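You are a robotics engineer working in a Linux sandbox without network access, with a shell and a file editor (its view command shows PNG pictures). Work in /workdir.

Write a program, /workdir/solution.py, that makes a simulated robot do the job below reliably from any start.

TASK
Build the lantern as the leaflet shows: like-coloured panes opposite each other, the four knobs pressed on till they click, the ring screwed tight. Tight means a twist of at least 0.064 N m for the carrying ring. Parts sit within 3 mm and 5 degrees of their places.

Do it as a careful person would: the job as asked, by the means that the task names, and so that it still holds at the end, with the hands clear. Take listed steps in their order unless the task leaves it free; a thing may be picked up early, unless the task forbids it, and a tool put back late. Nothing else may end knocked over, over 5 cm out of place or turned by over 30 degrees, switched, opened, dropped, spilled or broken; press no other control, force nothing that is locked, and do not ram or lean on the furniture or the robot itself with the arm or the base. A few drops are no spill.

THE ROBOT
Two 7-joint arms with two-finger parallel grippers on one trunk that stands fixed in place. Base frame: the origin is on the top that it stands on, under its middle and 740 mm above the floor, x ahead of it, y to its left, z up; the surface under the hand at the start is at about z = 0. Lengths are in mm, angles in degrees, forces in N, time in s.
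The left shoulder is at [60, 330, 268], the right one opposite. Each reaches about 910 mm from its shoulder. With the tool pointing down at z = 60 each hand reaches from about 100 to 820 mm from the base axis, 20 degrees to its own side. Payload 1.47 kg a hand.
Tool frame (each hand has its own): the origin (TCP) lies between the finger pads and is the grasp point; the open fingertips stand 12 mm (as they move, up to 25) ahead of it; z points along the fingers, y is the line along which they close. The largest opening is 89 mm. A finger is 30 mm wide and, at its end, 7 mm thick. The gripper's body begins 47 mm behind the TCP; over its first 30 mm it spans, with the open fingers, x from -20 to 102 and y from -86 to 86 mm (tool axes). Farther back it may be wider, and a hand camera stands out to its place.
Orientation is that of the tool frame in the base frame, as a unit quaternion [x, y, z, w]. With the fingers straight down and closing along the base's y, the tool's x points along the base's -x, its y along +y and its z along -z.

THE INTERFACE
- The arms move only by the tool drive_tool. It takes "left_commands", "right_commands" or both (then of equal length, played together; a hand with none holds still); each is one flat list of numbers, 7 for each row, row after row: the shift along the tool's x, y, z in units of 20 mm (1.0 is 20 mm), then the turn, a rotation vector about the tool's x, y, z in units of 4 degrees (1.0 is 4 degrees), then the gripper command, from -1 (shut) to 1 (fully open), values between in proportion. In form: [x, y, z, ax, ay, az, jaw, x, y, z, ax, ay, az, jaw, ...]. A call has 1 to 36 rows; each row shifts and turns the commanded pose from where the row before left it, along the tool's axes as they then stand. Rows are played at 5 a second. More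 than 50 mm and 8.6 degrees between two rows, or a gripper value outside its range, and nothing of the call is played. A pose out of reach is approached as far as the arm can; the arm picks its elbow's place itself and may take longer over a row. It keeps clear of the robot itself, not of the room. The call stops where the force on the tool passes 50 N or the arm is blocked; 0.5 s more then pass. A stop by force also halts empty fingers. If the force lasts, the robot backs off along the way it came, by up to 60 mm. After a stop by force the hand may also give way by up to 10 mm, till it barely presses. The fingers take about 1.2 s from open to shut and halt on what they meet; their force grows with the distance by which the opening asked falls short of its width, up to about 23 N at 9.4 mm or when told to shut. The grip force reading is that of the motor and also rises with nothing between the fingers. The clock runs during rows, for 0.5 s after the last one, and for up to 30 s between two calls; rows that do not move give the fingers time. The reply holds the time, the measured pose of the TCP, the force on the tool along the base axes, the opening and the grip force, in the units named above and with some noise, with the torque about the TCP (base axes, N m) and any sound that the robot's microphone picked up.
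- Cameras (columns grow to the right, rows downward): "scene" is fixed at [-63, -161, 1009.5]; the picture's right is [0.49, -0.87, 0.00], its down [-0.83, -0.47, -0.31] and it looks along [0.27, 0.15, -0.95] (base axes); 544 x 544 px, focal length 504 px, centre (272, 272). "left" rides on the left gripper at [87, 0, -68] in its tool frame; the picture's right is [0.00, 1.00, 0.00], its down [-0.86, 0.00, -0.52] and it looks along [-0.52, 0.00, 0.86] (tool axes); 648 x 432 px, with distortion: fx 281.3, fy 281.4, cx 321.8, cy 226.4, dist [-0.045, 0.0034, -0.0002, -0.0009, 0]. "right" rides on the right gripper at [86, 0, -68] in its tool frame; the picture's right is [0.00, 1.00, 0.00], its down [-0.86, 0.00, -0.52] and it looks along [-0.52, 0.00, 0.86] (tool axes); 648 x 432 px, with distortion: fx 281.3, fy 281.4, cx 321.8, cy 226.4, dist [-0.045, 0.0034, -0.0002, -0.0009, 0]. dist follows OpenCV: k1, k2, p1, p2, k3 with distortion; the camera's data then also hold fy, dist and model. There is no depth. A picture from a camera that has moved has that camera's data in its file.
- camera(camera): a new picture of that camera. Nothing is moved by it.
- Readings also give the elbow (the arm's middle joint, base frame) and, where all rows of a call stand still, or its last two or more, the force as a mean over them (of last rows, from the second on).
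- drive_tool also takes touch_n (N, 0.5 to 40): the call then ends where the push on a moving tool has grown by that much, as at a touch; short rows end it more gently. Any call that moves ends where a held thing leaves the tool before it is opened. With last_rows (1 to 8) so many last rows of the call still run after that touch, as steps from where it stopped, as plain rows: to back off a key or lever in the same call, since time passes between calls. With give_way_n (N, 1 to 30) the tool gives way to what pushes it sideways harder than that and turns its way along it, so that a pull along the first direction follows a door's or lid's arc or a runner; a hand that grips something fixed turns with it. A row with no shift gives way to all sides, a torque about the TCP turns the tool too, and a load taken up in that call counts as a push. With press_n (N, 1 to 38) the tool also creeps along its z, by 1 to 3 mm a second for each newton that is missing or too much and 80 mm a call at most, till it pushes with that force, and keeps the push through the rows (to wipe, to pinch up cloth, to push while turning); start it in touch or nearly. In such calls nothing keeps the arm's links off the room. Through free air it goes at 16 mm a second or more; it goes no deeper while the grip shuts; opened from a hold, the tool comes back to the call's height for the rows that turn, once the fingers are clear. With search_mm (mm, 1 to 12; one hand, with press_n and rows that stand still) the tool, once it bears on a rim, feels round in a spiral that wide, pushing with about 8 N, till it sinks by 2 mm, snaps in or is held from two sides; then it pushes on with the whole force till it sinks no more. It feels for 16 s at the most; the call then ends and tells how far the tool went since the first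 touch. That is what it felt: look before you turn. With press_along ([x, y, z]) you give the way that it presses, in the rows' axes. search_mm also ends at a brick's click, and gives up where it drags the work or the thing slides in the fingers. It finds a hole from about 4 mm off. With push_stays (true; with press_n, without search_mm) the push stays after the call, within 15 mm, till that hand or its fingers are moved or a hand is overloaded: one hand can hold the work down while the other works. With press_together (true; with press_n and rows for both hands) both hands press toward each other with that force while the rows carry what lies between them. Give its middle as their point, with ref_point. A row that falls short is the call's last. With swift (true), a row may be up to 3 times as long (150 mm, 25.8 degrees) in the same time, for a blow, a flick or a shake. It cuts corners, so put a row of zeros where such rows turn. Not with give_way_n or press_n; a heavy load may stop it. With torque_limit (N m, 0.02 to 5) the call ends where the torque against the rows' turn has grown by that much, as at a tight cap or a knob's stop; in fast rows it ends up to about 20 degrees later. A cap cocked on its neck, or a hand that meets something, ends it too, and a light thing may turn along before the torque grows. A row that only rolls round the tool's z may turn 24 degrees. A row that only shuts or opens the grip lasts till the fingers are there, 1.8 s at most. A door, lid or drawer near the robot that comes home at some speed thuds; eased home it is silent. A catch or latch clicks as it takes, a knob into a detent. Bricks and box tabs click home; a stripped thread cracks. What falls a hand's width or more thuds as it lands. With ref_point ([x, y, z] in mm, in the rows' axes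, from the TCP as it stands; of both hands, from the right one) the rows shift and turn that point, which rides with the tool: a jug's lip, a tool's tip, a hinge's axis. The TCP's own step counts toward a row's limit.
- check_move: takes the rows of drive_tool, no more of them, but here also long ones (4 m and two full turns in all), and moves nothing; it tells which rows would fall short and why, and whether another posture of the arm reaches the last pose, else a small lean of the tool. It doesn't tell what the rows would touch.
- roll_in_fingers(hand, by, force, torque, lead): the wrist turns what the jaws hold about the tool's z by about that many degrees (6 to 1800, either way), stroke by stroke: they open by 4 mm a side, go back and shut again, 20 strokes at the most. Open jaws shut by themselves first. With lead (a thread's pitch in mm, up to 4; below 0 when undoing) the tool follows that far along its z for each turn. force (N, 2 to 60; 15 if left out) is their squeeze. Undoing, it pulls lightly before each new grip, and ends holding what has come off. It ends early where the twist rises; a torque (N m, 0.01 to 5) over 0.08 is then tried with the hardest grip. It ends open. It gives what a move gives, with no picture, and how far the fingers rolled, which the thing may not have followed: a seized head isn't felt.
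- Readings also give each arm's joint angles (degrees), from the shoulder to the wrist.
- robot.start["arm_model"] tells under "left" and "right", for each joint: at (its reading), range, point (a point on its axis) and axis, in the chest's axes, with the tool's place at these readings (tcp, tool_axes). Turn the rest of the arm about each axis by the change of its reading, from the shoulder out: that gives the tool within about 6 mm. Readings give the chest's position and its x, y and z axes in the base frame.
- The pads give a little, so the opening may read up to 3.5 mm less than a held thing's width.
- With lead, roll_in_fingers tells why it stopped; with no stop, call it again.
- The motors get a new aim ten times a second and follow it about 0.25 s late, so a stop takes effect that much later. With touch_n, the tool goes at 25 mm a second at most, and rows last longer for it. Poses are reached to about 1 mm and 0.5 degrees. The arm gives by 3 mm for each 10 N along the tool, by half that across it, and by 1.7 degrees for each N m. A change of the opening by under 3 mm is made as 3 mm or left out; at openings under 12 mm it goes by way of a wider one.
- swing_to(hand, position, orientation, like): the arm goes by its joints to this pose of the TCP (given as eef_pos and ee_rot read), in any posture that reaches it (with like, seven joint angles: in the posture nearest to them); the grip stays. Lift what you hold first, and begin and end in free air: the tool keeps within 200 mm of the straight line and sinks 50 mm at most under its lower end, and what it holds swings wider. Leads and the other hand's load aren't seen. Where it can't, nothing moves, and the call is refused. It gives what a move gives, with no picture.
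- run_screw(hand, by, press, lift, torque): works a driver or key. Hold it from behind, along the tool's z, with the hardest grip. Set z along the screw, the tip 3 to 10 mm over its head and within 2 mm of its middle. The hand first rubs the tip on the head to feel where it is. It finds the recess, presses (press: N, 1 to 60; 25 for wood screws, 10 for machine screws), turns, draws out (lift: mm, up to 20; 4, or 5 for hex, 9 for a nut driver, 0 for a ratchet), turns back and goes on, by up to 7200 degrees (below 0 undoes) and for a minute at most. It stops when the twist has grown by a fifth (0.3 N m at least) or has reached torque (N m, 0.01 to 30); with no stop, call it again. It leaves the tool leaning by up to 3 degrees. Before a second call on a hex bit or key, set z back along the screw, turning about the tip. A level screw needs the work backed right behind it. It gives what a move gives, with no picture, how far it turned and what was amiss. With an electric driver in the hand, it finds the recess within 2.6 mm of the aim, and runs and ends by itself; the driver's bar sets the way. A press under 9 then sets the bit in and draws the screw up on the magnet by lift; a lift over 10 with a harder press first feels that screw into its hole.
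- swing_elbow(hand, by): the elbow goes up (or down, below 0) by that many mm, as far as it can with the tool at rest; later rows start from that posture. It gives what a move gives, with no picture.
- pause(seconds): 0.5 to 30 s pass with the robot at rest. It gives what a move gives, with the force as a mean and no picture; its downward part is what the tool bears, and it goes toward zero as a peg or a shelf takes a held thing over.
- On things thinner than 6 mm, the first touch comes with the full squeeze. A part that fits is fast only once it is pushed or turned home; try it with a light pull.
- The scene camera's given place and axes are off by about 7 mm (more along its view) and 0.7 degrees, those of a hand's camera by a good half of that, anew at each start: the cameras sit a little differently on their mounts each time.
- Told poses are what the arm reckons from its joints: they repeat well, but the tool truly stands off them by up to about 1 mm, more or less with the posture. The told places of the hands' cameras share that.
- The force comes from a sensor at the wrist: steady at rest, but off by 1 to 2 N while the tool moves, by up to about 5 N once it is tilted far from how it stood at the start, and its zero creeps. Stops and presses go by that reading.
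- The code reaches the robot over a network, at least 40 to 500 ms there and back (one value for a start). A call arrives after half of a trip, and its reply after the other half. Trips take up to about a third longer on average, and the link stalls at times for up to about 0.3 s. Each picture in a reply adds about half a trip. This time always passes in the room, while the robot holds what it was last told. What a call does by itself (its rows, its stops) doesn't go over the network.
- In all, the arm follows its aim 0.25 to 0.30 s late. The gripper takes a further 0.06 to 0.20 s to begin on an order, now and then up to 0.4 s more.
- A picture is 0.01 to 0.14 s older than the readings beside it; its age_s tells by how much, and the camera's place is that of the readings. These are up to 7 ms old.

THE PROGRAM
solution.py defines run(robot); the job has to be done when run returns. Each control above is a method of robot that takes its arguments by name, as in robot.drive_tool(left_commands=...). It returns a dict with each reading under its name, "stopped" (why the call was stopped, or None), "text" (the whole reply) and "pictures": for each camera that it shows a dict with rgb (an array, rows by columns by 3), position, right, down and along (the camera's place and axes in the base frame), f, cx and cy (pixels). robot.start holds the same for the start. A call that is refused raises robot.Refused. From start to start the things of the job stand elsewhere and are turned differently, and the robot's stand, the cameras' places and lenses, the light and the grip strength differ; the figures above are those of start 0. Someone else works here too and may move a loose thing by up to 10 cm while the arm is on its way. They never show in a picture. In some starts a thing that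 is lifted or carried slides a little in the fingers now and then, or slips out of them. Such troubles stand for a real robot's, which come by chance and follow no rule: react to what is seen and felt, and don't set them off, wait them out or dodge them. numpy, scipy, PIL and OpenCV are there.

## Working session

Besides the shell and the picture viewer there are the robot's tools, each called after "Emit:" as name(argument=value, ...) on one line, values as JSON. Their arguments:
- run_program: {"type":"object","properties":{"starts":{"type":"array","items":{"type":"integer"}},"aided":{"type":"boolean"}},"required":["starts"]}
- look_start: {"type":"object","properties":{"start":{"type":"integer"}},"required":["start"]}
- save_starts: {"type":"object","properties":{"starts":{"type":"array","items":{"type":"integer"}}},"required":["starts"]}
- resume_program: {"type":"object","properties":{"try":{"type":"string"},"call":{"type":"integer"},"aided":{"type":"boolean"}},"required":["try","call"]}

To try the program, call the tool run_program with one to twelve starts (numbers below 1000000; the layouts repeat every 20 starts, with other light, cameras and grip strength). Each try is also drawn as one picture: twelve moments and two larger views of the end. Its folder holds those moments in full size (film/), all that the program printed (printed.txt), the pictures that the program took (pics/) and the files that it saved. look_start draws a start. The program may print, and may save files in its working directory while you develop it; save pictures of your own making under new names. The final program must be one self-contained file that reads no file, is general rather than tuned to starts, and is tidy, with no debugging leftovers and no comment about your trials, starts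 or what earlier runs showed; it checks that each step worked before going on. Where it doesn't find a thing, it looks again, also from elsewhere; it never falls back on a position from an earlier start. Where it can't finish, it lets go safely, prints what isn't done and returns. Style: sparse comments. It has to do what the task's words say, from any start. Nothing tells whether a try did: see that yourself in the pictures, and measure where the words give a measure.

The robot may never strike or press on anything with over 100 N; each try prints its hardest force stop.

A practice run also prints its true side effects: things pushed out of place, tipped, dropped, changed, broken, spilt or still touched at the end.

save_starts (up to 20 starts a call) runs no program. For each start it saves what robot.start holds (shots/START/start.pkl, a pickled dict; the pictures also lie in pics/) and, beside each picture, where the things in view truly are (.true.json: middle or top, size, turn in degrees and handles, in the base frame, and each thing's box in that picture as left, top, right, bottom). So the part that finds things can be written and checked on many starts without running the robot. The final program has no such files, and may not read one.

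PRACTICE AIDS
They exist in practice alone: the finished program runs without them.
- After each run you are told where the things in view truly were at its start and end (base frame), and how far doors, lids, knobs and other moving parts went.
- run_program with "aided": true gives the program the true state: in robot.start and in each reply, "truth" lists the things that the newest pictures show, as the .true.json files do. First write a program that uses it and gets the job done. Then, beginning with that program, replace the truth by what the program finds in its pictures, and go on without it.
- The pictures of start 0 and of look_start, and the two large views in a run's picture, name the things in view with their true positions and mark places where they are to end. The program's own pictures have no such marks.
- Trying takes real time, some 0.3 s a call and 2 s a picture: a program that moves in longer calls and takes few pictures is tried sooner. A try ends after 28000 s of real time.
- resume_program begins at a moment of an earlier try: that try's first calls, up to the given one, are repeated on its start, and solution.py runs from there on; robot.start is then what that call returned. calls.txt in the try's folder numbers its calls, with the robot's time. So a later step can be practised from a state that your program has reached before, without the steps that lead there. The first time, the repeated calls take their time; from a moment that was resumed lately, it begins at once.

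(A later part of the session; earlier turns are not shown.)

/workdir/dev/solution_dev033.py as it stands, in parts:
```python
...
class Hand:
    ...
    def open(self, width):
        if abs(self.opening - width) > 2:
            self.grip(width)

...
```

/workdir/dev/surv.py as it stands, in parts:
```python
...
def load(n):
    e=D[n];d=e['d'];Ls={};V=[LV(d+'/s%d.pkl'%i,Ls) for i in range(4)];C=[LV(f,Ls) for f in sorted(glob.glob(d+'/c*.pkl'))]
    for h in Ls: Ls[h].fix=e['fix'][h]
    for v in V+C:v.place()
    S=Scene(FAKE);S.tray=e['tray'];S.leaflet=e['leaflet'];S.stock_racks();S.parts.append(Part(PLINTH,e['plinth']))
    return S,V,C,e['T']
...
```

Emit:
run_program(starts=[224,225,226,227,228,229,230,231,234,235,236,243])

```text
start 224: the program ran to its end; ended at 1351 s after 817 calls; force stops 0; side effects: none; picture: runs/034_start224/film.png
truly, at the start (base frame, mm): lantern plinth middle [232.0, 163.0, 34.0], turned 37.0 degrees; copper oil burner middle [349.0, 24.0, 28.0], turned 111.0 degrees; grooved post middle [395.0, 415.0, 78.0], turned -88.0 degrees; red jali pane middle [380.0, -69.0, 63.0], turned 2.0 degrees; grooved post middle [397.0, 365.0, 78.0], turned -88.0 degrees; green jali pane middle [383.0, -169.0, 63.0], turned 2.0 degrees; grooved post middle [398.0, 315.0, 78.0], turned -88.0 degrees; red jali pane middle [382.0, -119.0, 63.0], turned 2.0 degrees; grooved post middle [400.0, 265.0, 78.0], turned -88.0 degrees; green jali pane middle [385.0, -219.0, 63.0], turned 2.0 degrees; domed lantern roof middle [278.0, 341.0, 53.0], turned -88.0 degrees; acorn knob middle [207.0, -156.0, 8.0], turned -100.0 degrees; acorn knob middle [200.0, 3.0, 8.0], turned -158.0 degrees; acorn knob middle [458.0,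 -239.0, 20.0], turned 180.0 degrees; acorn knob middle [274.0, -247.0, 20.0], turned 145.0 degrees; carrying ring middle [452.0, 267.0, 15.0], turned 37.0 degrees
truly, at the end (base frame, mm): lantern plinth middle [294.0, 153.0, 34.0], turned 2.0 degrees; red jali pane middle [251.0, 152.0, 97.0], turned 92.0 degrees; grooved post middle [249.0, 195.0, 96.0], turned -178.0 degrees; grooved post middle [253.0, 109.0, 96.0], turned -178.0 degrees; grooved post middle [339.0, 112.0, 96.0], turned -88.0 degrees; green jali pane middle [296.0, 110.0, 97.0], turned 2.0 degrees; domed lantern roof middle [294.0, 153.0, 178.0], turned -89.0 degrees; acorn knob middle [253.0, 109.0, 161.0], turned -166.0 degrees; acorn knob middle [339.0, 112.0, 161.0], turned -94.0 degrees; acorn knob middle [249.0, 194.0, 161.0], turned 51.0 degrees; acorn knob middle [335.0, 198.0, 161.0], turned 59.0 degrees; carrying ring middle [294.0, 153.0, 224.0], turned 139.0 degrees

start 225: the program ran to its end; ended at 1401 s after 930 calls; force stops 0; side effects: none; picture: runs/034_start225/film.png
truly, at the start (base frame, mm): lantern plinth middle [238.0, -8.0, 34.0], turned -89.0 degrees; copper oil burner middle [421.0, 190.0, 19.0], turned -82.0 degrees; grooved post middle [340.0, 315.0, 78.0], turned -89.0 degrees; red jali pane middle [323.0, -169.0, 63.0], turned 1.0 degrees; grooved post middle [342.0, 265.0, 78.0], turned -89.0 degrees; green jali pane middle [325.0, -269.0, 63.0], turned 1.0 degrees; grooved post middle [343.0, 215.0, 78.0], turned -89.0 degrees; red jali pane middle [324.0, -219.0, 63.0], turned 1.0 degrees; grooved post middle [344.0, 165.0, 78.0], turned -89.0 degrees; green jali pane middle [326.0, -319.0, 63.0], turned 1.0 degrees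; domed lantern roof middle [222.0, 242.0, 53.0], turned -89.0 degrees; acorn knob middle [184.0, -99.0, 20.0], turned 117.0 degrees; acorn knob middle [218.0, 96.0, 20.0], turned -102.0 degrees; acorn knob middle [249.0, -141.0, 20.0], turned 119.0 degrees; acorn knob middle [267.0, -355.0, 20.0], turned -136.0 degrees; carrying ring middle [282.0, 118.0, 18.0], turned 133.0 degrees
truly, at the end (base frame, mm): lantern plinth middle [319.0, -17.0, 34.0], turned -89.0 degrees; grooved post middle [275.0, 25.0, 96.0], turned -89.0 degrees; red jali pane middle [276.0, -19.0, 97.0], turned 91.0 degrees; grooved post middle [277.0, -62.0, 96.0], turned -179.0 degrees; grooved post middle [361.0, 27.0, 96.0], turned -89.0 degrees; red jali pane middle [363.0, -17.0, 97.0], turned 91.0 degrees; grooved post middle [363.0, -59.0, 96.0], turned -89.0 degrees; domed lantern roof middle [319.0, -18.0, 178.0], turned -90.0 degrees; acorn knob middle [277.0, -62.0, 161.0], turned 28.0 degrees; acorn knob middle [363.0, -59.0, 161.0], turned -72.0 degrees; acorn knob middle [361.0, 27.0, 161.0], turned 88.0 degrees; acorn knob middle [275.0, 25.0, 161.0], turned 74.0 degrees; carrying ring middle [319.0, -18.0, 224.0], turned 155.0 degrees

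start 226: the program ran to its end; ended at 1256 s after 808 calls; force stops 0; side effects: none; picture: runs/034_start226/film.png
truly, at the start (base frame, mm): lantern plinth middle [266.0, 114.0, 34.0], turned 28.0 degrees; copper oil burner middle [435.0, 11.0, 28.0], turned -167.0 degrees; grooved post middle [401.0, 416.0, 78.0], turned -90.0 degrees; red jali pane middle [371.0, -71.0, 63.0], turned 0.0 degrees; grooved post middle [401.0, 366.0, 78.0], turned -90.0 degrees; green jali pane middle [371.0, -171.0, 63.0], turned 0.0 degrees; grooved post middle [401.0, 316.0, 78.0], turned -90.0 degrees; red jali pane middle [371.0, -121.0, 63.0], turned 0.0 degrees; grooved post middle [401.0, 266.0, 78.0], turned -90.0 degrees; green jali pane middle [371.0, -221.0, 63.0], turned 0.0 degrees; domed lantern roof middle [281.0, 346.0, 53.0], turned -90.0 degrees; acorn knob middle [227.0, -166.0, 20.0], turned -31.0 degrees; acorn knob middle [307.0, -106.0, 20.0], turned -59.0 degrees; acorn knob middle [303.0, -174.0, 20.0], turned -23.0 degrees; acorn knob middle [283.0, -19.0, 20.0], turned 35.0 degrees; carrying ring middle [466.0, 294.0, 6.0], turned 12.0 degrees
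truly, at the end (base frame, mm): lantern plinth middle [292.0, 128.0, 34.0], turned 0.0 degrees; red jali pane middle [249.0, 128.0, 97.0], turned 89.0 degrees; grooved post middle [249.0, 171.0, 96.0], turned -90.0 degrees; grooved post middle [249.0, 85.0, 96.0], turned -90.0 degrees; domed lantern roof middle [292.0, 128.0, 178.0], turned -91.0 degrees; acorn knob middle [249.0, 85.0, 161.0], turned -102.0 degrees; carrying ring middle [292.0, 128.0, 224.0], turned -62.0 degrees

start 227: the program ran to its end; ended at 1821 s after 1073 calls; force stops 0; side effects: none; picture: runs/034_start227/film.png
truly, at the start (base frame, mm): lantern plinth middle [241.0, 86.0, 34.0], turned 36.0 degrees; copper oil burner middle [488.0, 229.0, 19.0], turned 50.0 degrees; grooved post middle [415.0, 405.0, 78.0], turned -91.0 degrees; red jali pane middle [373.0, -77.0, 63.0], turned -1.0 degrees; grooved post middle [414.0, 355.0, 78.0], turned -91.0 degrees; green jali pane middle [371.0, -177.0, 63.0], turned -1.0 degrees; grooved post middle [413.0, 305.0, 78.0], turned -91.0 degrees; red jali pane middle [372.0, -127.0, 63.0], turned -1.0 degrees; grooved post middle [411.0, 255.0, 78.0], turned -91.0 degrees; green jali pane middle [370.0, -227.0, 63.0], turned -1.0 degrees; domed lantern roof middle [293.0, 338.0, 53.0], turned -91.0 degrees; acorn knob middle [268.0, -127.0, 20.0], turned -157.0 degrees; acorn knob middle [408.0, -265.0, 20.0], turned -141.0 degrees; acorn knob middle [193.0, -186.0, 8.0], turned 111.0 degrees; acorn knob middle [476.0, -226.0, 8.0], turned -12.0 degrees; carrying ring middle [400.0, 188.0, 18.0], turned 17.0 degrees
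truly, at the end (base frame, mm): lantern plinth middle [295.0, 37.0, 34.0], turned -2.0 degrees; grooved post middle [253.0, 81.0, 96.0], turned 178.0 degrees; red jali pane middle [252.0, 38.0, 97.0], turned -92.0 degrees; grooved post middle [251.0, -5.0, 96.0], turned 178.0 degrees; grooved post middle [337.0, -7.0, 96.0], turned -92.0 degrees; domed lantern roof middle [294.0, 37.0, 178.0], turned -92.0 degrees; acorn knob middle [337.0, -7.0, 161.0], turned 143.0 degrees; acorn knob middle [251.0, -5.0, 161.0], turned -65.0 degrees; acorn knob middle [339.0, 79.0, 161.0], turned -80.0 degrees; acorn knob middle [253.0, 81.0, 161.0], turned -110.0 degrees; carrying ring middle [294.0, 37.0, 224.0], turned 55.0 degrees

start 228: the program ran to its end; ended at 1650 s after 958 calls; force stops 0; side effects: none; picture: runs/034_start228/film.png
truly, at the start (base frame, mm): lantern plinth middle [221.0, -78.0, 34.0], turned -55.0 degrees; copper oil burner middle [421.0, 44.0, 19.0], turned -67.0 degrees; grooved post middle [342.0, 268.0, 78.0], turned -89.0 degrees; red jali pane middle [322.0, -216.0, 63.0], turned 1.0 degrees; grooved post middle [343.0, 218.0, 78.0], turned -89.0 degrees; green jali pane middle [324.0, -316.0, 63.0], turned 1.0 degrees; grooved post middle [344.0, 168.0, 78.0], turned -89.0 degrees; red jali pane middle [323.0, -266.0, 63.0], turned 1.0 degrees; grooved post middle [345.0, 118.0, 78.0], turned -89.0 degrees; green jali pane middle [325.0, -366.0, 63.0], turned 1.0 degrees; domed lantern roof middle [224.0, 196.0, 53.0], turned -89.0 degrees; acorn knob middle [184.0, -237.0, 20.0], turned 35.0 degrees; acorn knob middle [204.0, -293.0, 20.0], turned 76.0 degrees; acorn knob middle [255.0, -209.0, 20.0],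 turned -76.0 degrees; acorn knob middle [362.0, -402.0, 20.0], turned 139.0 degrees; carrying ring middle [404.0, -76.0, 13.0], turned 108.0 degrees
truly, at the end (base frame, mm): lantern plinth middle [278.0, -53.0, 34.0], turned -88.0 degrees; grooved post middle [234.0, -11.0, 96.0], turned -88.0 degrees; red jali pane middle [236.0, -55.0, 97.0], turned 92.0 degrees; grooved post middle [237.0, -97.0, 96.0], turned -88.0 degrees; grooved post middle [320.0, -9.0, 96.0], turned -88.0 degrees; domed lantern roof middle [278.0, -54.0, 178.0], turned -89.0 degrees; acorn knob middle [237.0, -97.0, 161.0], turned -68.0 degrees; acorn knob middle [320.0, -9.0, 161.0], turned 28.0 degrees; acorn knob middle [323.0, -95.0, 161.0], turned 65.0 degrees; acorn knob middle [234.0, -11.0, 161.0], turned 97.0 degrees; carrying ring middle [278.0, -54.0, 224.0], turned -42.0 degrees

start 229: the program ran to its end; ended at 1827 s after 1104 calls; force stops 0; side effects: none; picture: runs/034_start229/film.png
truly, at the start (base frame, mm): lantern plinth middle [238.0, 41.0, 34.0], turned -88.0 degrees; copper oil burner middle [391.0, -67.0, 28.0], turned -38.0 degrees; grooved post middle [338.0, 364.0, 78.0], turned -88.0 degrees; red jali pane middle [323.0, -120.0, 63.0], turned 2.0 degrees; grooved post middle [340.0, 314.0, 78.0], turned -88.0 degrees; green jali pane middle [326.0, -220.0, 63.0], turned 2.0 degrees; grooved post middle [341.0, 264.0, 78.0], turned -88.0 degrees; red jali pane middle [325.0, -170.0, 63.0], turned 2.0 degrees; grooved post middle [343.0, 214.0, 78.0], turned -88.0 degrees; green jali pane middle [328.0, -270.0, 63.0], turned 2.0 degrees; domed lantern roof middle [220.0, 290.0, 53.0], turned -88.0 degrees; acorn knob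 middle [219.0, 137.0, 20.0], turned 124.0 degrees; acorn knob middle [189.0, -70.0, 20.0], turned 173.0 degrees; acorn knob middle [257.0, -111.0, 20.0], turned 168.0 degrees; acorn knob middle [154.0, -241.0, 9.0], turned -171.0 degrees; carrying ring middle [364.0, 68.0, 18.0], turned 56.0 degrees
truly, at the end (base frame, mm): lantern plinth middle [260.0, 42.0, 34.0], turned -89.0 degrees; grooved post middle [217.0, 84.0, 96.0], turned -179.0 degrees; red jali pane middle [217.0, 41.0, 97.0], turned 90.0 degrees; grooved post middle [218.0, -2.0, 96.0], turned -89.0 degrees; green jali pane middle [260.0, 85.0, 97.0], turned 1.0 degrees; grooved post middle [303.0, 86.0, 96.0], turned -89.0 degrees; domed lantern roof middle [261.0, 42.0, 178.0], turned -90.0 degrees; acorn knob middle [303.0, 86.0, 161.0], turned 102.0 degrees; acorn knob middle [304.0, 0.0, 161.0], turned -116.0 degrees; acorn knob middle [218.0, -2.0, 161.0], turned -84.0 degrees; acorn knob middle [217.0, 84.0, 161.0], turned -175.0 degrees; carrying ring middle [261.0, 42.0, 224.0], turned -134.0 degrees

start 230: the program ran to its end; ended at 1537 s after 855 calls; force stops 0; side effects: none; picture: runs/034_start230/film.png
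truly, at the start (base frame, mm): lantern plinth middle [196.0, 47.0, 32.0], turned -13.0 degrees; copper oil burner middle [355.0, 123.0, 28.0], turned -112.0 degrees; grooved post middle [401.0, 416.0, 78.0], turned -90.0 degrees; red jali pane middle [371.0, -67.0, 63.0], turned 0.0 degrees; grooved post middle [401.0, 366.0, 78.0], turned -90.0 degrees; green jali pane middle [371.0, -167.0, 63.0], turned 0.0 degrees; grooved post middle [401.0, 316.0, 78.0], turned -90.0 degrees; red jali pane middle [371.0, -117.0, 63.0], turned 0.0 degrees; grooved post middle [401.0, 266.0, 78.0], turned -90.0 degrees; green jali pane middle [371.0, -217.0, 63.0], turned 0.0 degrees; domed lantern roof middle [281.0, 346.0, 53.0], turned -90.0 degrees; acorn knob middle [279.0, -98.0, 20.0], turned -39.0 degrees; acorn knob middle [231.0, -98.0, 20.0], turned 178.0 degrees; acorn knob middle [192.0, -123.0, 8.0], turned 61.0 degrees; acorn knob middle [271.0, -130.0, 20.0], turned 115.0 degrees; carrying ring middle [343.0, 217.0, 18.0], turned -62.0 degrees
truly, at the end (base frame, mm): lantern plinth middle [300.0, 45.0, 34.0], turned -1.0 degrees; grooved post middle [257.0, 3.0, 96.0], turned -90.0 degrees; green jali pane middle [257.0, 46.0, 97.0], turned 90.0 degrees; grooved post middle [258.0, 89.0, 96.0], turned -90.0 degrees; domed lantern roof middle [300.0, 46.0, 178.0], turned -91.0 degrees; acorn knob middle [344.0, 88.0, 161.0], turned 33.0 degrees; acorn knob middle [258.0, 89.0, 161.0], turned 48.0 degrees; acorn knob middle [256.0, 3.0, 161.0], turned -116.0 degrees; acorn knob middle [343.0, 2.0, 161.0], turned -56.0 degrees; carrying ring middle [300.0, 46.0, 224.0], turned -40.0 degrees

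start 231: the program ran to its end; ended at 1293 s after 823 calls; force stops 0; side effects: none; picture: runs/034_start231/film.png
truly, at the start (base frame, mm): lantern plinth middle [253.0, 33.0, 34.0], turned 12.0 degrees; copper oil burner middle [323.0, 154.0, 28.0], turned 146.0 degrees; grooved post middle [401.0, 416.0, 78.0], turned -90.0 degrees; red jali pane middle [371.0, -67.0, 63.0], turned 0.0 degrees; grooved post middle [401.0, 366.0, 78.0], turned -90.0 degrees; green jali pane middle [371.0, -167.0, 63.0], turned 0.0 degrees; grooved post middle [401.0, 316.0, 78.0], turned -90.0 degrees; red jali pane middle [371.0, -117.0, 63.0], turned 0.0 degrees; grooved post middle [401.0, 266.0, 78.0], turned -90.0 degrees; green jali pane middle [371.0, -217.0, 63.0], turned 0.0 degrees; domed lantern roof middle [281.0, 346.0, 53.0], turned -90.0 degrees; acorn knob middle [215.0, -159.0, 20.0], turned 162.0 degrees; acorn knob middle [309.0, -274.0, 11.0], turned -59.0 degrees; acorn knob middle [196.0, -233.0, 8.0], turned 158.0 degrees; acorn knob middle [439.0, -284.0, 8.0], turned 64.0 degrees; carrying ring middle [404.0, -26.0, 18.0], turned -109.0 degrees
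truly, at the end (base frame, mm): lantern plinth middle [291.0, 45.0, 34.0], turned 0.0 degrees; grooved post middle [334.0, 89.0, 96.0], turned -180.0 degrees; red jali pane middle [249.0, 45.0, 97.0], turned 90.0 degrees; grooved post middle [248.0, 2.0, 96.0], turned -180.0 degrees; grooved post middle [248.0, 88.0, 96.0], turned -180.0 degrees; red jali pane middle [335.0, 46.0, 97.0], turned 90.0 degrees; grooved post middle [334.0, 2.0, 96.0], turned -90.0 degrees; domed lantern roof middle [291.0, 45.0, 178.0], turned -91.0 degrees; acorn knob middle [335.0, 2.0, 161.0], turned -92.0 degrees; acorn knob middle [248.0, 89.0, 161.0], turned 94.0 degrees; acorn knob middle [334.0, 89.0, 161.0], turned 44.0 degrees; acorn knob middle [248.0, 2.0, 161.0], turned -82.0 degrees; carrying ring middle [291.0, 45.0, 224.0], turned -131.0 degrees

start 234: the program ran to its end; ended at 1996 s after 955 calls; force stops 0; side effects: none; picture: runs/034_start234/film.png
truly, at the start (base frame, mm): lantern plinth middle [168.0, 66.0, 34.0], turned 113.0 degrees; copper oil burner middle [384.0, 81.0, 28.0], turned -122.0 degrees; grooved post middle [351.0, 316.0, 78.0], turned -90.0 degrees; red jali pane middle [321.0, -167.0, 63.0], turned 0.0 degrees; grooved post middle [351.0, 266.0, 78.0], turned -90.0 degrees; green jali pane middle [321.0, -267.0, 63.0], turned 0.0 degrees; grooved post middle [351.0, 216.0, 78.0], turned -90.0 degrees; red jali pane middle [321.0, -217.0, 63.0], turned 0.0 degrees; grooved post middle [351.0, 166.0, 78.0], turned -90.0 degrees; green jali pane middle [321.0, -317.0, 63.0], turned 0.0 degrees; domed lantern roof middle [231.0, 246.0, 53.0], turned -90.0 degrees; acorn knob middle [212.0, -337.0, 20.0], turned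 146.0 degrees; acorn knob middle [395.0, -285.0, 20.0], turned 98.0 degrees; acorn knob middle [143.0, -240.0, 8.0], turned -166.0 degrees; acorn knob middle [270.0, -117.0, 20.0], turned 160.0 degrees; carrying ring middle [360.0, -10.0, 18.0], turned 30.0 degrees
truly, at the end (base frame, mm): lantern plinth middle [261.0, 37.0, 34.0], turned 90.0 degrees; grooved post middle [217.0, 80.0, 96.0], turned -180.0 degrees; red jali pane middle [217.0, 36.0, 97.0], turned 90.0 degrees; grooved post middle [218.0, -7.0, 96.0], turned -90.0 degrees; grooved post middle [303.0, 80.0, 96.0], turned -90.0 degrees; red jali pane middle [304.0, 36.0, 97.0], turned 90.0 degrees; grooved post middle [304.0, -7.0, 96.0], turned -90.0 degrees; green jali pane middle [261.0, -7.0, 97.0], turned 0.0 degrees; domed lantern roof middle [261.0, 37.0, 178.0], turned -91.0 degrees; acorn knob middle [218.0, -7.0, 161.0], turned -86.0 degrees; acorn knob middle [304.0, -7.0, 161.0], turned -57.0 degrees; acorn knob middle [217.0, 80.0, 161.0], turned -1.0 degrees; acorn knob middle [303.0, 80.0, 161.0], turned 34.0 degrees; carrying ring middle [261.0, 37.0, 224.0], turned 168.0 degrees

start 235: the program ran to its end; ended at 2322 s after 1256 calls; force stops 0; side effects: none; picture: runs/034_start235/film.png
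truly, at the start (base frame, mm): lantern plinth middle [241.0, -4.0, 34.0], turned -90.0 degrees; copper oil burner middle [434.0, -80.0, 18.0], turned 111.0 degrees; grooved post middle [351.0, 316.0, 78.0], turned -90.0 degrees; red jali pane middle [321.0, -167.0, 63.0], turned 0.0 degrees; grooved post middle [351.0, 266.0, 78.0], turned -90.0 degrees; green jali pane middle [321.0, -267.0, 63.0], turned 0.0 degrees; grooved post middle [351.0, 216.0, 78.0], turned -90.0 degrees; red jali pane middle [321.0, -217.0, 63.0], turned 0.0 degrees; grooved post middle [351.0, 166.0, 78.0], turned -90.0 degrees; green jali pane middle [321.0, -317.0, 63.0], turned 0.0 degrees; domed lantern roof middle [231.0, 246.0, 53.0], turned -90.0 degrees; acorn knob middle [168.0, -154.0, 20.0], turned -147.0 degrees; acorn knob middle [223.0, 101.0, 20.0], turned -145.0 degrees; carrying ring middle [410.0, -148.0, 13.0], turned 139.0 degrees; jali lantern leaflet middle [568.0, -27.0, 133.0], turned -93.0 degrees; lantern set board middle [281.0, -4.0, 16.0], turned -90.0 degrees
truly, at the end (base frame, mm): lantern plinth middle [281.0, -24.0, 34.0], turned -90.0 degrees; grooved post middle [238.0, 19.0, 96.0], turned -180.0 degrees; red jali pane middle [238.0, -24.0, 97.0], turned 90.0 degrees; grooved post middle [238.0, -67.0, 96.0], turned -90.0 degrees; grooved post middle [324.0, -67.0, 96.0], turned -90.0 degrees; green jali pane middle [281.0, -68.0, 97.0], turned 0.0 degrees; domed lantern roof middle [281.0, -25.0, 178.0], turned -91.0 degrees; acorn knob middle [324.0, 19.0, 161.0], turned 34.0 degrees; acorn knob middle [324.0, -68.0, 161.0], turned -72.0 degrees; acorn knob middle [238.0, 19.0, 161.0], turned 139.0 degrees; acorn knob middle [238.0, -67.0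, 161.0], turned -70.0 degrees; carrying ring middle [281.0, -25.0, 224.0], turned -36.0 degrees

start 236: the program ran to its end; ended at 1709 s after 977 calls; force stops 0; side effects: none; picture: runs/034_start236/film.png
truly, at the start (base frame, mm): lantern plinth middle [153.0, 186.0, 31.0], turned 102.0 degrees; copper oil burner middle [282.0, 244.0, 28.0], turned 118.0 degrees; grooved post middle [356.0, 413.0, 78.0], turned -88.0 degrees; red jali pane middle [343.0, -71.0, 63.0], turned 2.0 degrees; grooved post middle [358.0, 363.0, 78.0], turned -88.0 degrees; green jali pane middle [347.0, -171.0, 63.0], turned 2.0 degrees; grooved post middle [360.0, 313.0, 78.0], turned -88.0 degrees; red jali pane middle [345.0, -121.0, 63.0], turned 2.0 degrees; grooved post middle [361.0, 263.0, 78.0], turned -88.0 degrees; green jali pane middle [349.0, -221.0, 63.0], turned 2.0 degrees; domed lantern roof middle [239.0, 338.0, 53.0], turned -88.0 degrees; acorn knob middle [226.0, -298.0, 8.0], turned -39.0 degrees; acorn knob middle [164.0, -240.0, 8.0], turned 25.0 degrees; acorn knob middle [163.0, 41.0, 8.0], turned -129.0 degrees; acorn knob middle [168.0, -51.0, 8.0], turned 130.0 degrees; carrying ring middle [338.0, 59.0, 18.0], turned 146.0 degrees
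truly, at the end (base frame, mm): lantern plinth middle [308.0, 51.0, 34.0], turned 92.0 degrees; grooved post middle [350.0, 96.0, 96.0], turned -178.0 degrees; red jali pane middle [265.0, 49.0, 97.0], turned 92.0 degrees; grooved post middle [267.0, 6.0, 96.0], turned -178.0 degrees; green jali pane middle [306.0, 94.0, 97.0], turned 3.0 degrees; grooved post middle [263.0, 92.0, 96.0], turned -177.0 degrees; domed lantern roof middle [308.0, 51.0, 178.0], turned -88.0 degrees; acorn knob middle [267.0, 6.0, 161.0], turned 105.0 degrees; acorn knob middle [263.0, 92.0, 161.0], turned -128.0 degrees; acorn knob middle [350.0, 96.0, 161.0], turned 74.0 degrees; acorn knob middle [353.0, 10.0, 161.0], turned -158.0 degrees; carrying ring middle [308.0, 51.0, 224.0], turned -148.0 degrees

start 243: the program ran to its end; ended at 1567 s after 948 calls; force stops 0; side effects: none; picture: runs/034_start243/film.png
truly, at the start (base frame, mm): lantern plinth middle [194.0, -71.0, 31.0], turned -177.0 degrees; copper oil burner middle [341.0, 179.0, 28.0], turned 150.0 degrees; grooved post middle [401.0, 416.0, 78.0], turned -90.0 degrees; red jali pane middle [371.0, -72.0, 62.0], turned 0.0 degrees; grooved post middle [401.0, 366.0, 78.0], turned -90.0 degrees; green jali pane middle [372.0, -172.0, 62.0], turned 0.0 degrees; grooved post middle [401.0, 316.0, 78.0], turned -90.0 degrees; red jali pane middle [371.0, -122.0, 62.0], turned 0.0 degrees; grooved post middle [401.0, 266.0, 78.0], turned -90.0 degrees; green jali pane middle [372.0, -222.0, 62.0], turned 0.0 degrees; domed lantern roof middle [281.0, 346.0, 53.0], turned -90.0 degrees; acorn knob middle [305.0, -236.0, 20.0], turned -100.0 degrees; acorn knob middle [195.0, 147.0,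 8.0], turned 88.0 degrees; acorn knob middle [406.0, -250.0, 20.0], turned -94.0 degrees; acorn knob middle [188.0, 116.0, 8.0], turned 122.0 degrees; carrying ring middle [434.0, 115.0, 18.0], turned 74.0 degrees
truly, at the end (base frame, mm): lantern plinth middle [332.0, 56.0, 34.0], turned 180.0 degrees; red jali pane middle [289.0, 56.0, 97.0], turned 90.0 degrees; grooved post middle [289.0, 13.0, 96.0], turned 180.0 degrees; grooved post middle [289.0, 99.0, 96.0], turned -90.0 degrees; domed lantern roof middle [332.0, 56.0, 178.0], turned -91.0 degrees; acorn knob middle [375.0, 99.0, 161.0], turned 50.0 degrees; acorn knob middle [375.0, 13.0, 161.0], turned -45.0 degrees; acorn knob middle [289.0, 99.0, 161.0], turned 52.0 degrees; acorn knob middle [289.0, 13.0, 161.0], turned 146.0 degrees; carrying ring middle [332.0, 56.0, 224.0], turned 135.0 degrees
```

```bash
cd /workdir; for d in runs/034_start*; do echo "== $d: printed: $(cat $d/printed.txt | head -3)"; done; ls runs/034_start226 runs/034_start226/pics | tail -14; tail -30 runs/034_start226/calls.txt | cut -c1-200; python3 dev/final.py /tmp/check.py; cmp /tmp/check.py solution.py && echo same
```

```text
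== runs/034_start224: printed: 
== runs/034_start225: printed: 
== runs/034_start226: printed: 
== runs/034_start227: printed: 
== runs/034_start228: printed: 
== runs/034_start229: printed: 
== runs/034_start230: printed: 
== runs/034_start231: printed: 
== runs/034_start234: printed: 
== runs/034_start235: printed: 
== runs/034_start236: printed: 
== runs/034_start243: printed: 
651_left.json
651_left.png
672_left.json
672_left.png
677_left.json
677_left.png
683_left.json
683_left.png
692_left.json
692_left.png
697_left.json
697_left.png
712_right.json
712_right.png
777 1210.0 s drive_tool
778 1212.1 s drive_tool
779 1213.7 s drive_tool
780 1215.3 s drive_tool
781 1217.0 s drive_tool
782 1218.2 s drive_tool
783 1219.8 s drive_tool
784 1223.0 s drive_tool
785 1225.0 s drive_tool
786 1227.9 s drive_tool
787 1230.1 s drive_tool
788 1231.8 s drive_tool
789 1233.4 s drive_tool
790 1234.6 s drive_tool
791 1236.2 s drive_tool
792 1237.7 s drive_tool
793 1238.9 s drive_tool
794 1240.1 s drive_tool
795 1241.3 s drive_tool
796 1242.6 s drive_tool
797 1243.8 s drive_tool
798 1245.0 s drive_tool
799 1246.2 s drive_tool
800 1247.5 s drive_tool
801 1248.7 s drive_tool
802 1249.9 s drive_tool
803 1251.4 s drive_tool
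804 1252.5 s drive_tool
805 1253.3 s drive_tool
806 1256.2 s swing_to
2767 lines; >120: 62 >130: 0 >140: 0 comments 30
same
```

```bash
cd /workdir; python3 - <<'E'
import glob,cv2,numpy as np,os
ims=[]
for d in sorted(glob.glob('runs/034_start*')):
    fs=sorted(glob.glob(d+'/pics/*.png'),key=lambda f:int(os.path.basename(f).split('_')[0]))
    im=cv2.resize(cv2.imread(fs[-1]),(486,324),interpolation=cv2.INTER_AREA)
    cv2.putText(im,d[-8:]+' '+os.path.basename(fs[-1]),(4,14),0,.5,(0,255,255),1);ims.append(im)
    print(d,len(fs),os.listdir(d))
cv2.imwrite('pics/end034.png',np.vstack([np.hstack(ims[i:i+3]) for i in range(0,12,3)]))
E
```

```text
runs/034_start224 100 ['film', 'calls.txt', 'solution.py', 'printed.txt', 'pics', 'film.png']
runs/034_start225 113 ['film', 'calls.txt', 'solution.py', 'printed.txt', 'pics', 'film.png']
runs/034_start226 92 ['film', 'calls.txt', 'solution.py', 'printed.txt', 'pics', 'film.png']
runs/034_start227 133 ['film', 'calls.txt', 'solution.py', 'printed.txt', 'pics', 'film.png']
runs/034_start228 110 ['film', 'calls.txt', 'solution.py', 'printed.txt', 'pics', 'film.png']
runs/034_start229 128 ['film', 'calls.txt', 'solution.py', 'printed.txt', 'pics', 'film.png']
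runs/034_start230 104 ['film', 'calls.txt', 'solution.py', 'printed.txt', 'pics', 'film.png']
runs/034_start231 93 ['film', 'calls.txt', 'solution.py', 'printed.txt', 'pics', 'film.png']
runs/034_start234 108 ['film', 'calls.txt', 'solution.py', 'printed.txt', 'pics', 'film.png']
runs/034_start235 132 ['film', 'calls.txt', 'solution.py', 'printed.txt', 'pics', 'film.png']
runs/034_start236 108 ['film', 'calls.txt', 'solution.py', 'printed.txt', 'pics', 'film.png']
runs/034_start243 126 ['film', 'calls.txt', 'solution.py', 'printed.txt', 'pics', 'film.png']
```

View /workdir/pics/end034.png

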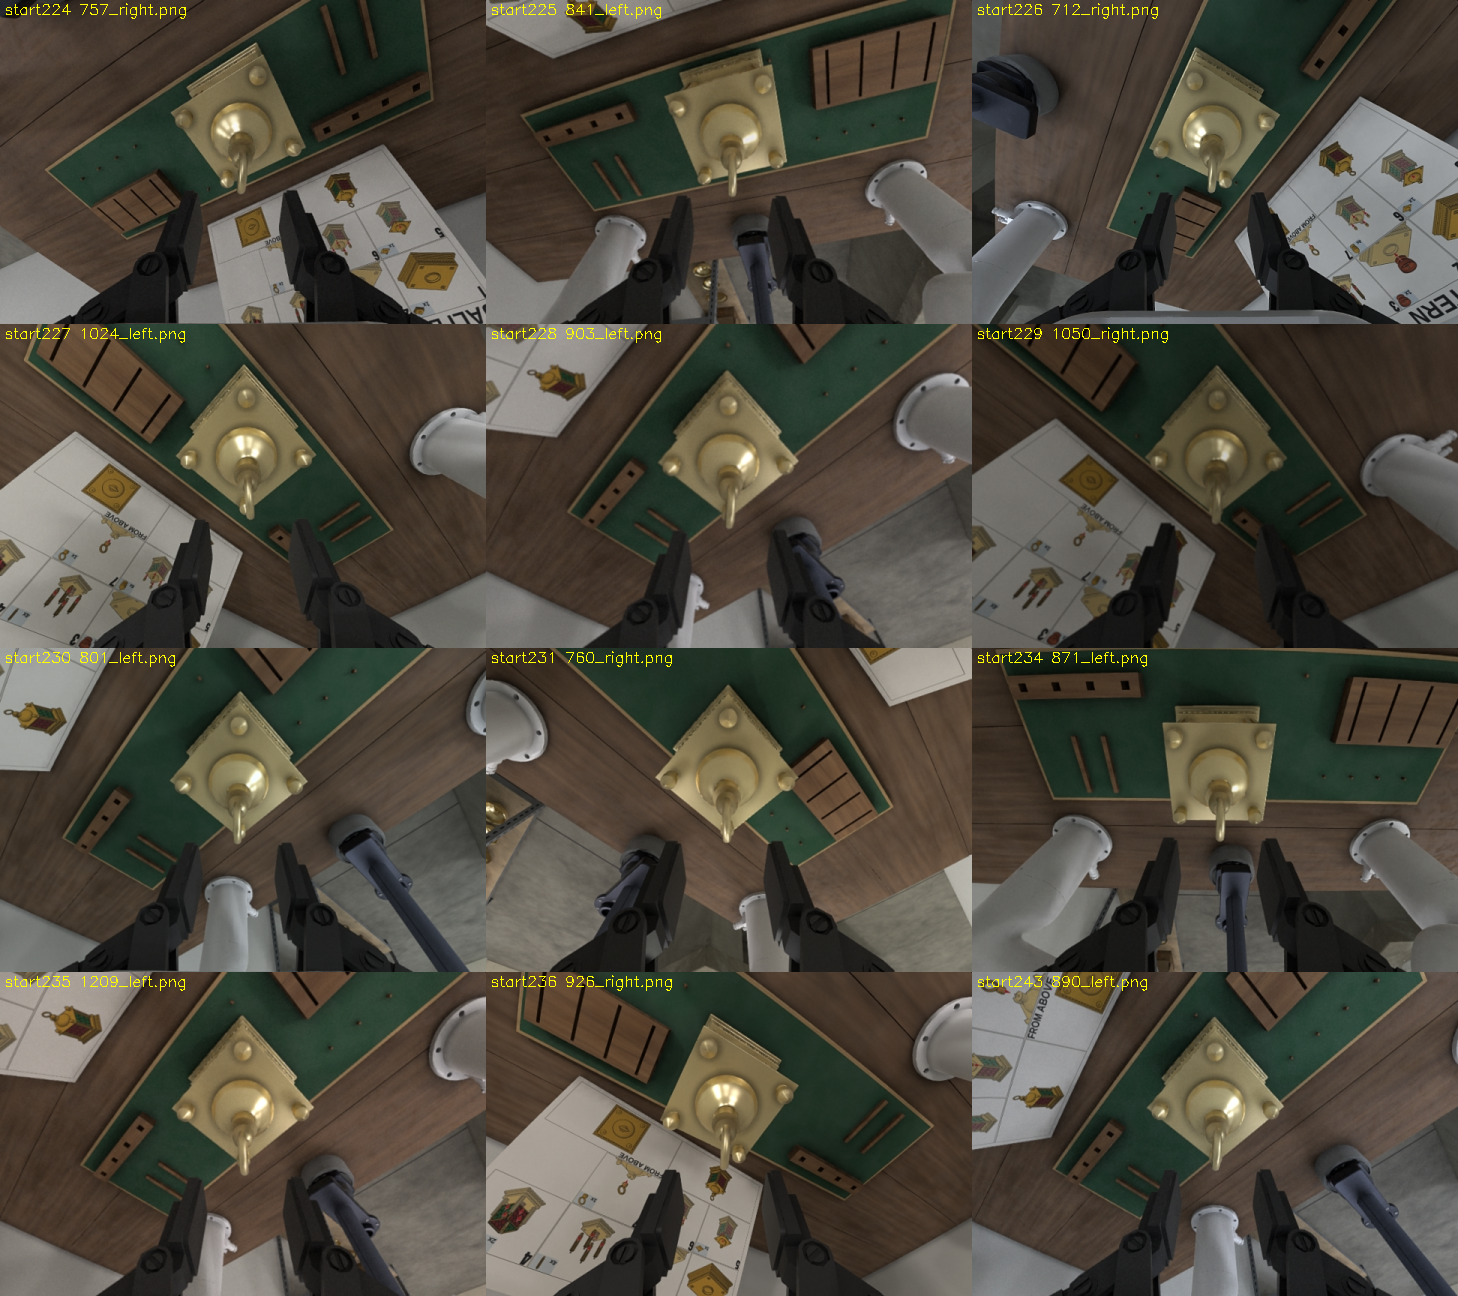

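```bash
cd /workdir; python3 - <<'E'
import cv2,numpy as np,json
d='runs/034_start226/pics/'
a=cv2.imread(d+'712_right.png')[50:290,210:450]
b=cv2.imread(d+'697_left.png')
cv2.imwrite('pics/z226.png',np.hstack([cv2.resize(a,(648,648),interpolation=cv2.INTER_CUBIC),cv2.resize(b,(972,648))]))
c=json.load(open(d+'712_right.json'));print({k:c[k] for k in c if k in('position','right','down','along','f','cx','cy')})
for p in ((249,85),(249,171),(335,85),(335,171)):
    r=np.array([*p,165])-c['position'];z=r@c['along']
    print(p,((c['cx']+c['f']*(r@c['right'])/z-210)*2.7).round(),((c['cy']+c['f']*(r@c['down'])/z-50)*2.7).round())
E
```

```text
{'position': [249.8, 203.0, 368.8], 'right': [0.8709, 0.4915, -0.0002], 'down': [0.4215, -0.7465, 0.5149], 'along': [0.2529, -0.4486, -0.8573], 'f': 281.3, 'cx': 321.8, 'cy': 226.4}
(249, 85) 106.0 419.0
(249, 171) 236.0 149.0
(335, 85) 351.0 534.0
(335, 171) 513.0 314.0
```

View /workdir/pics/z226.png

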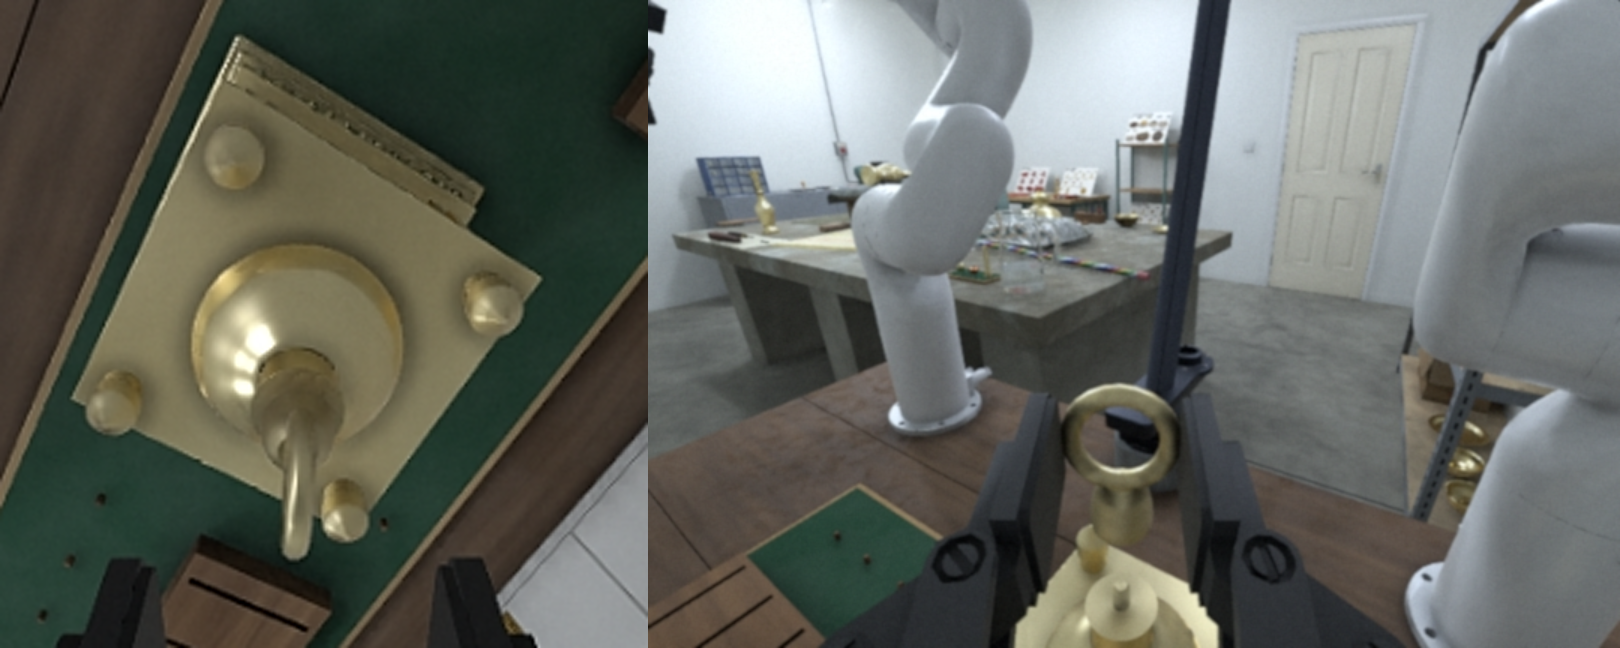

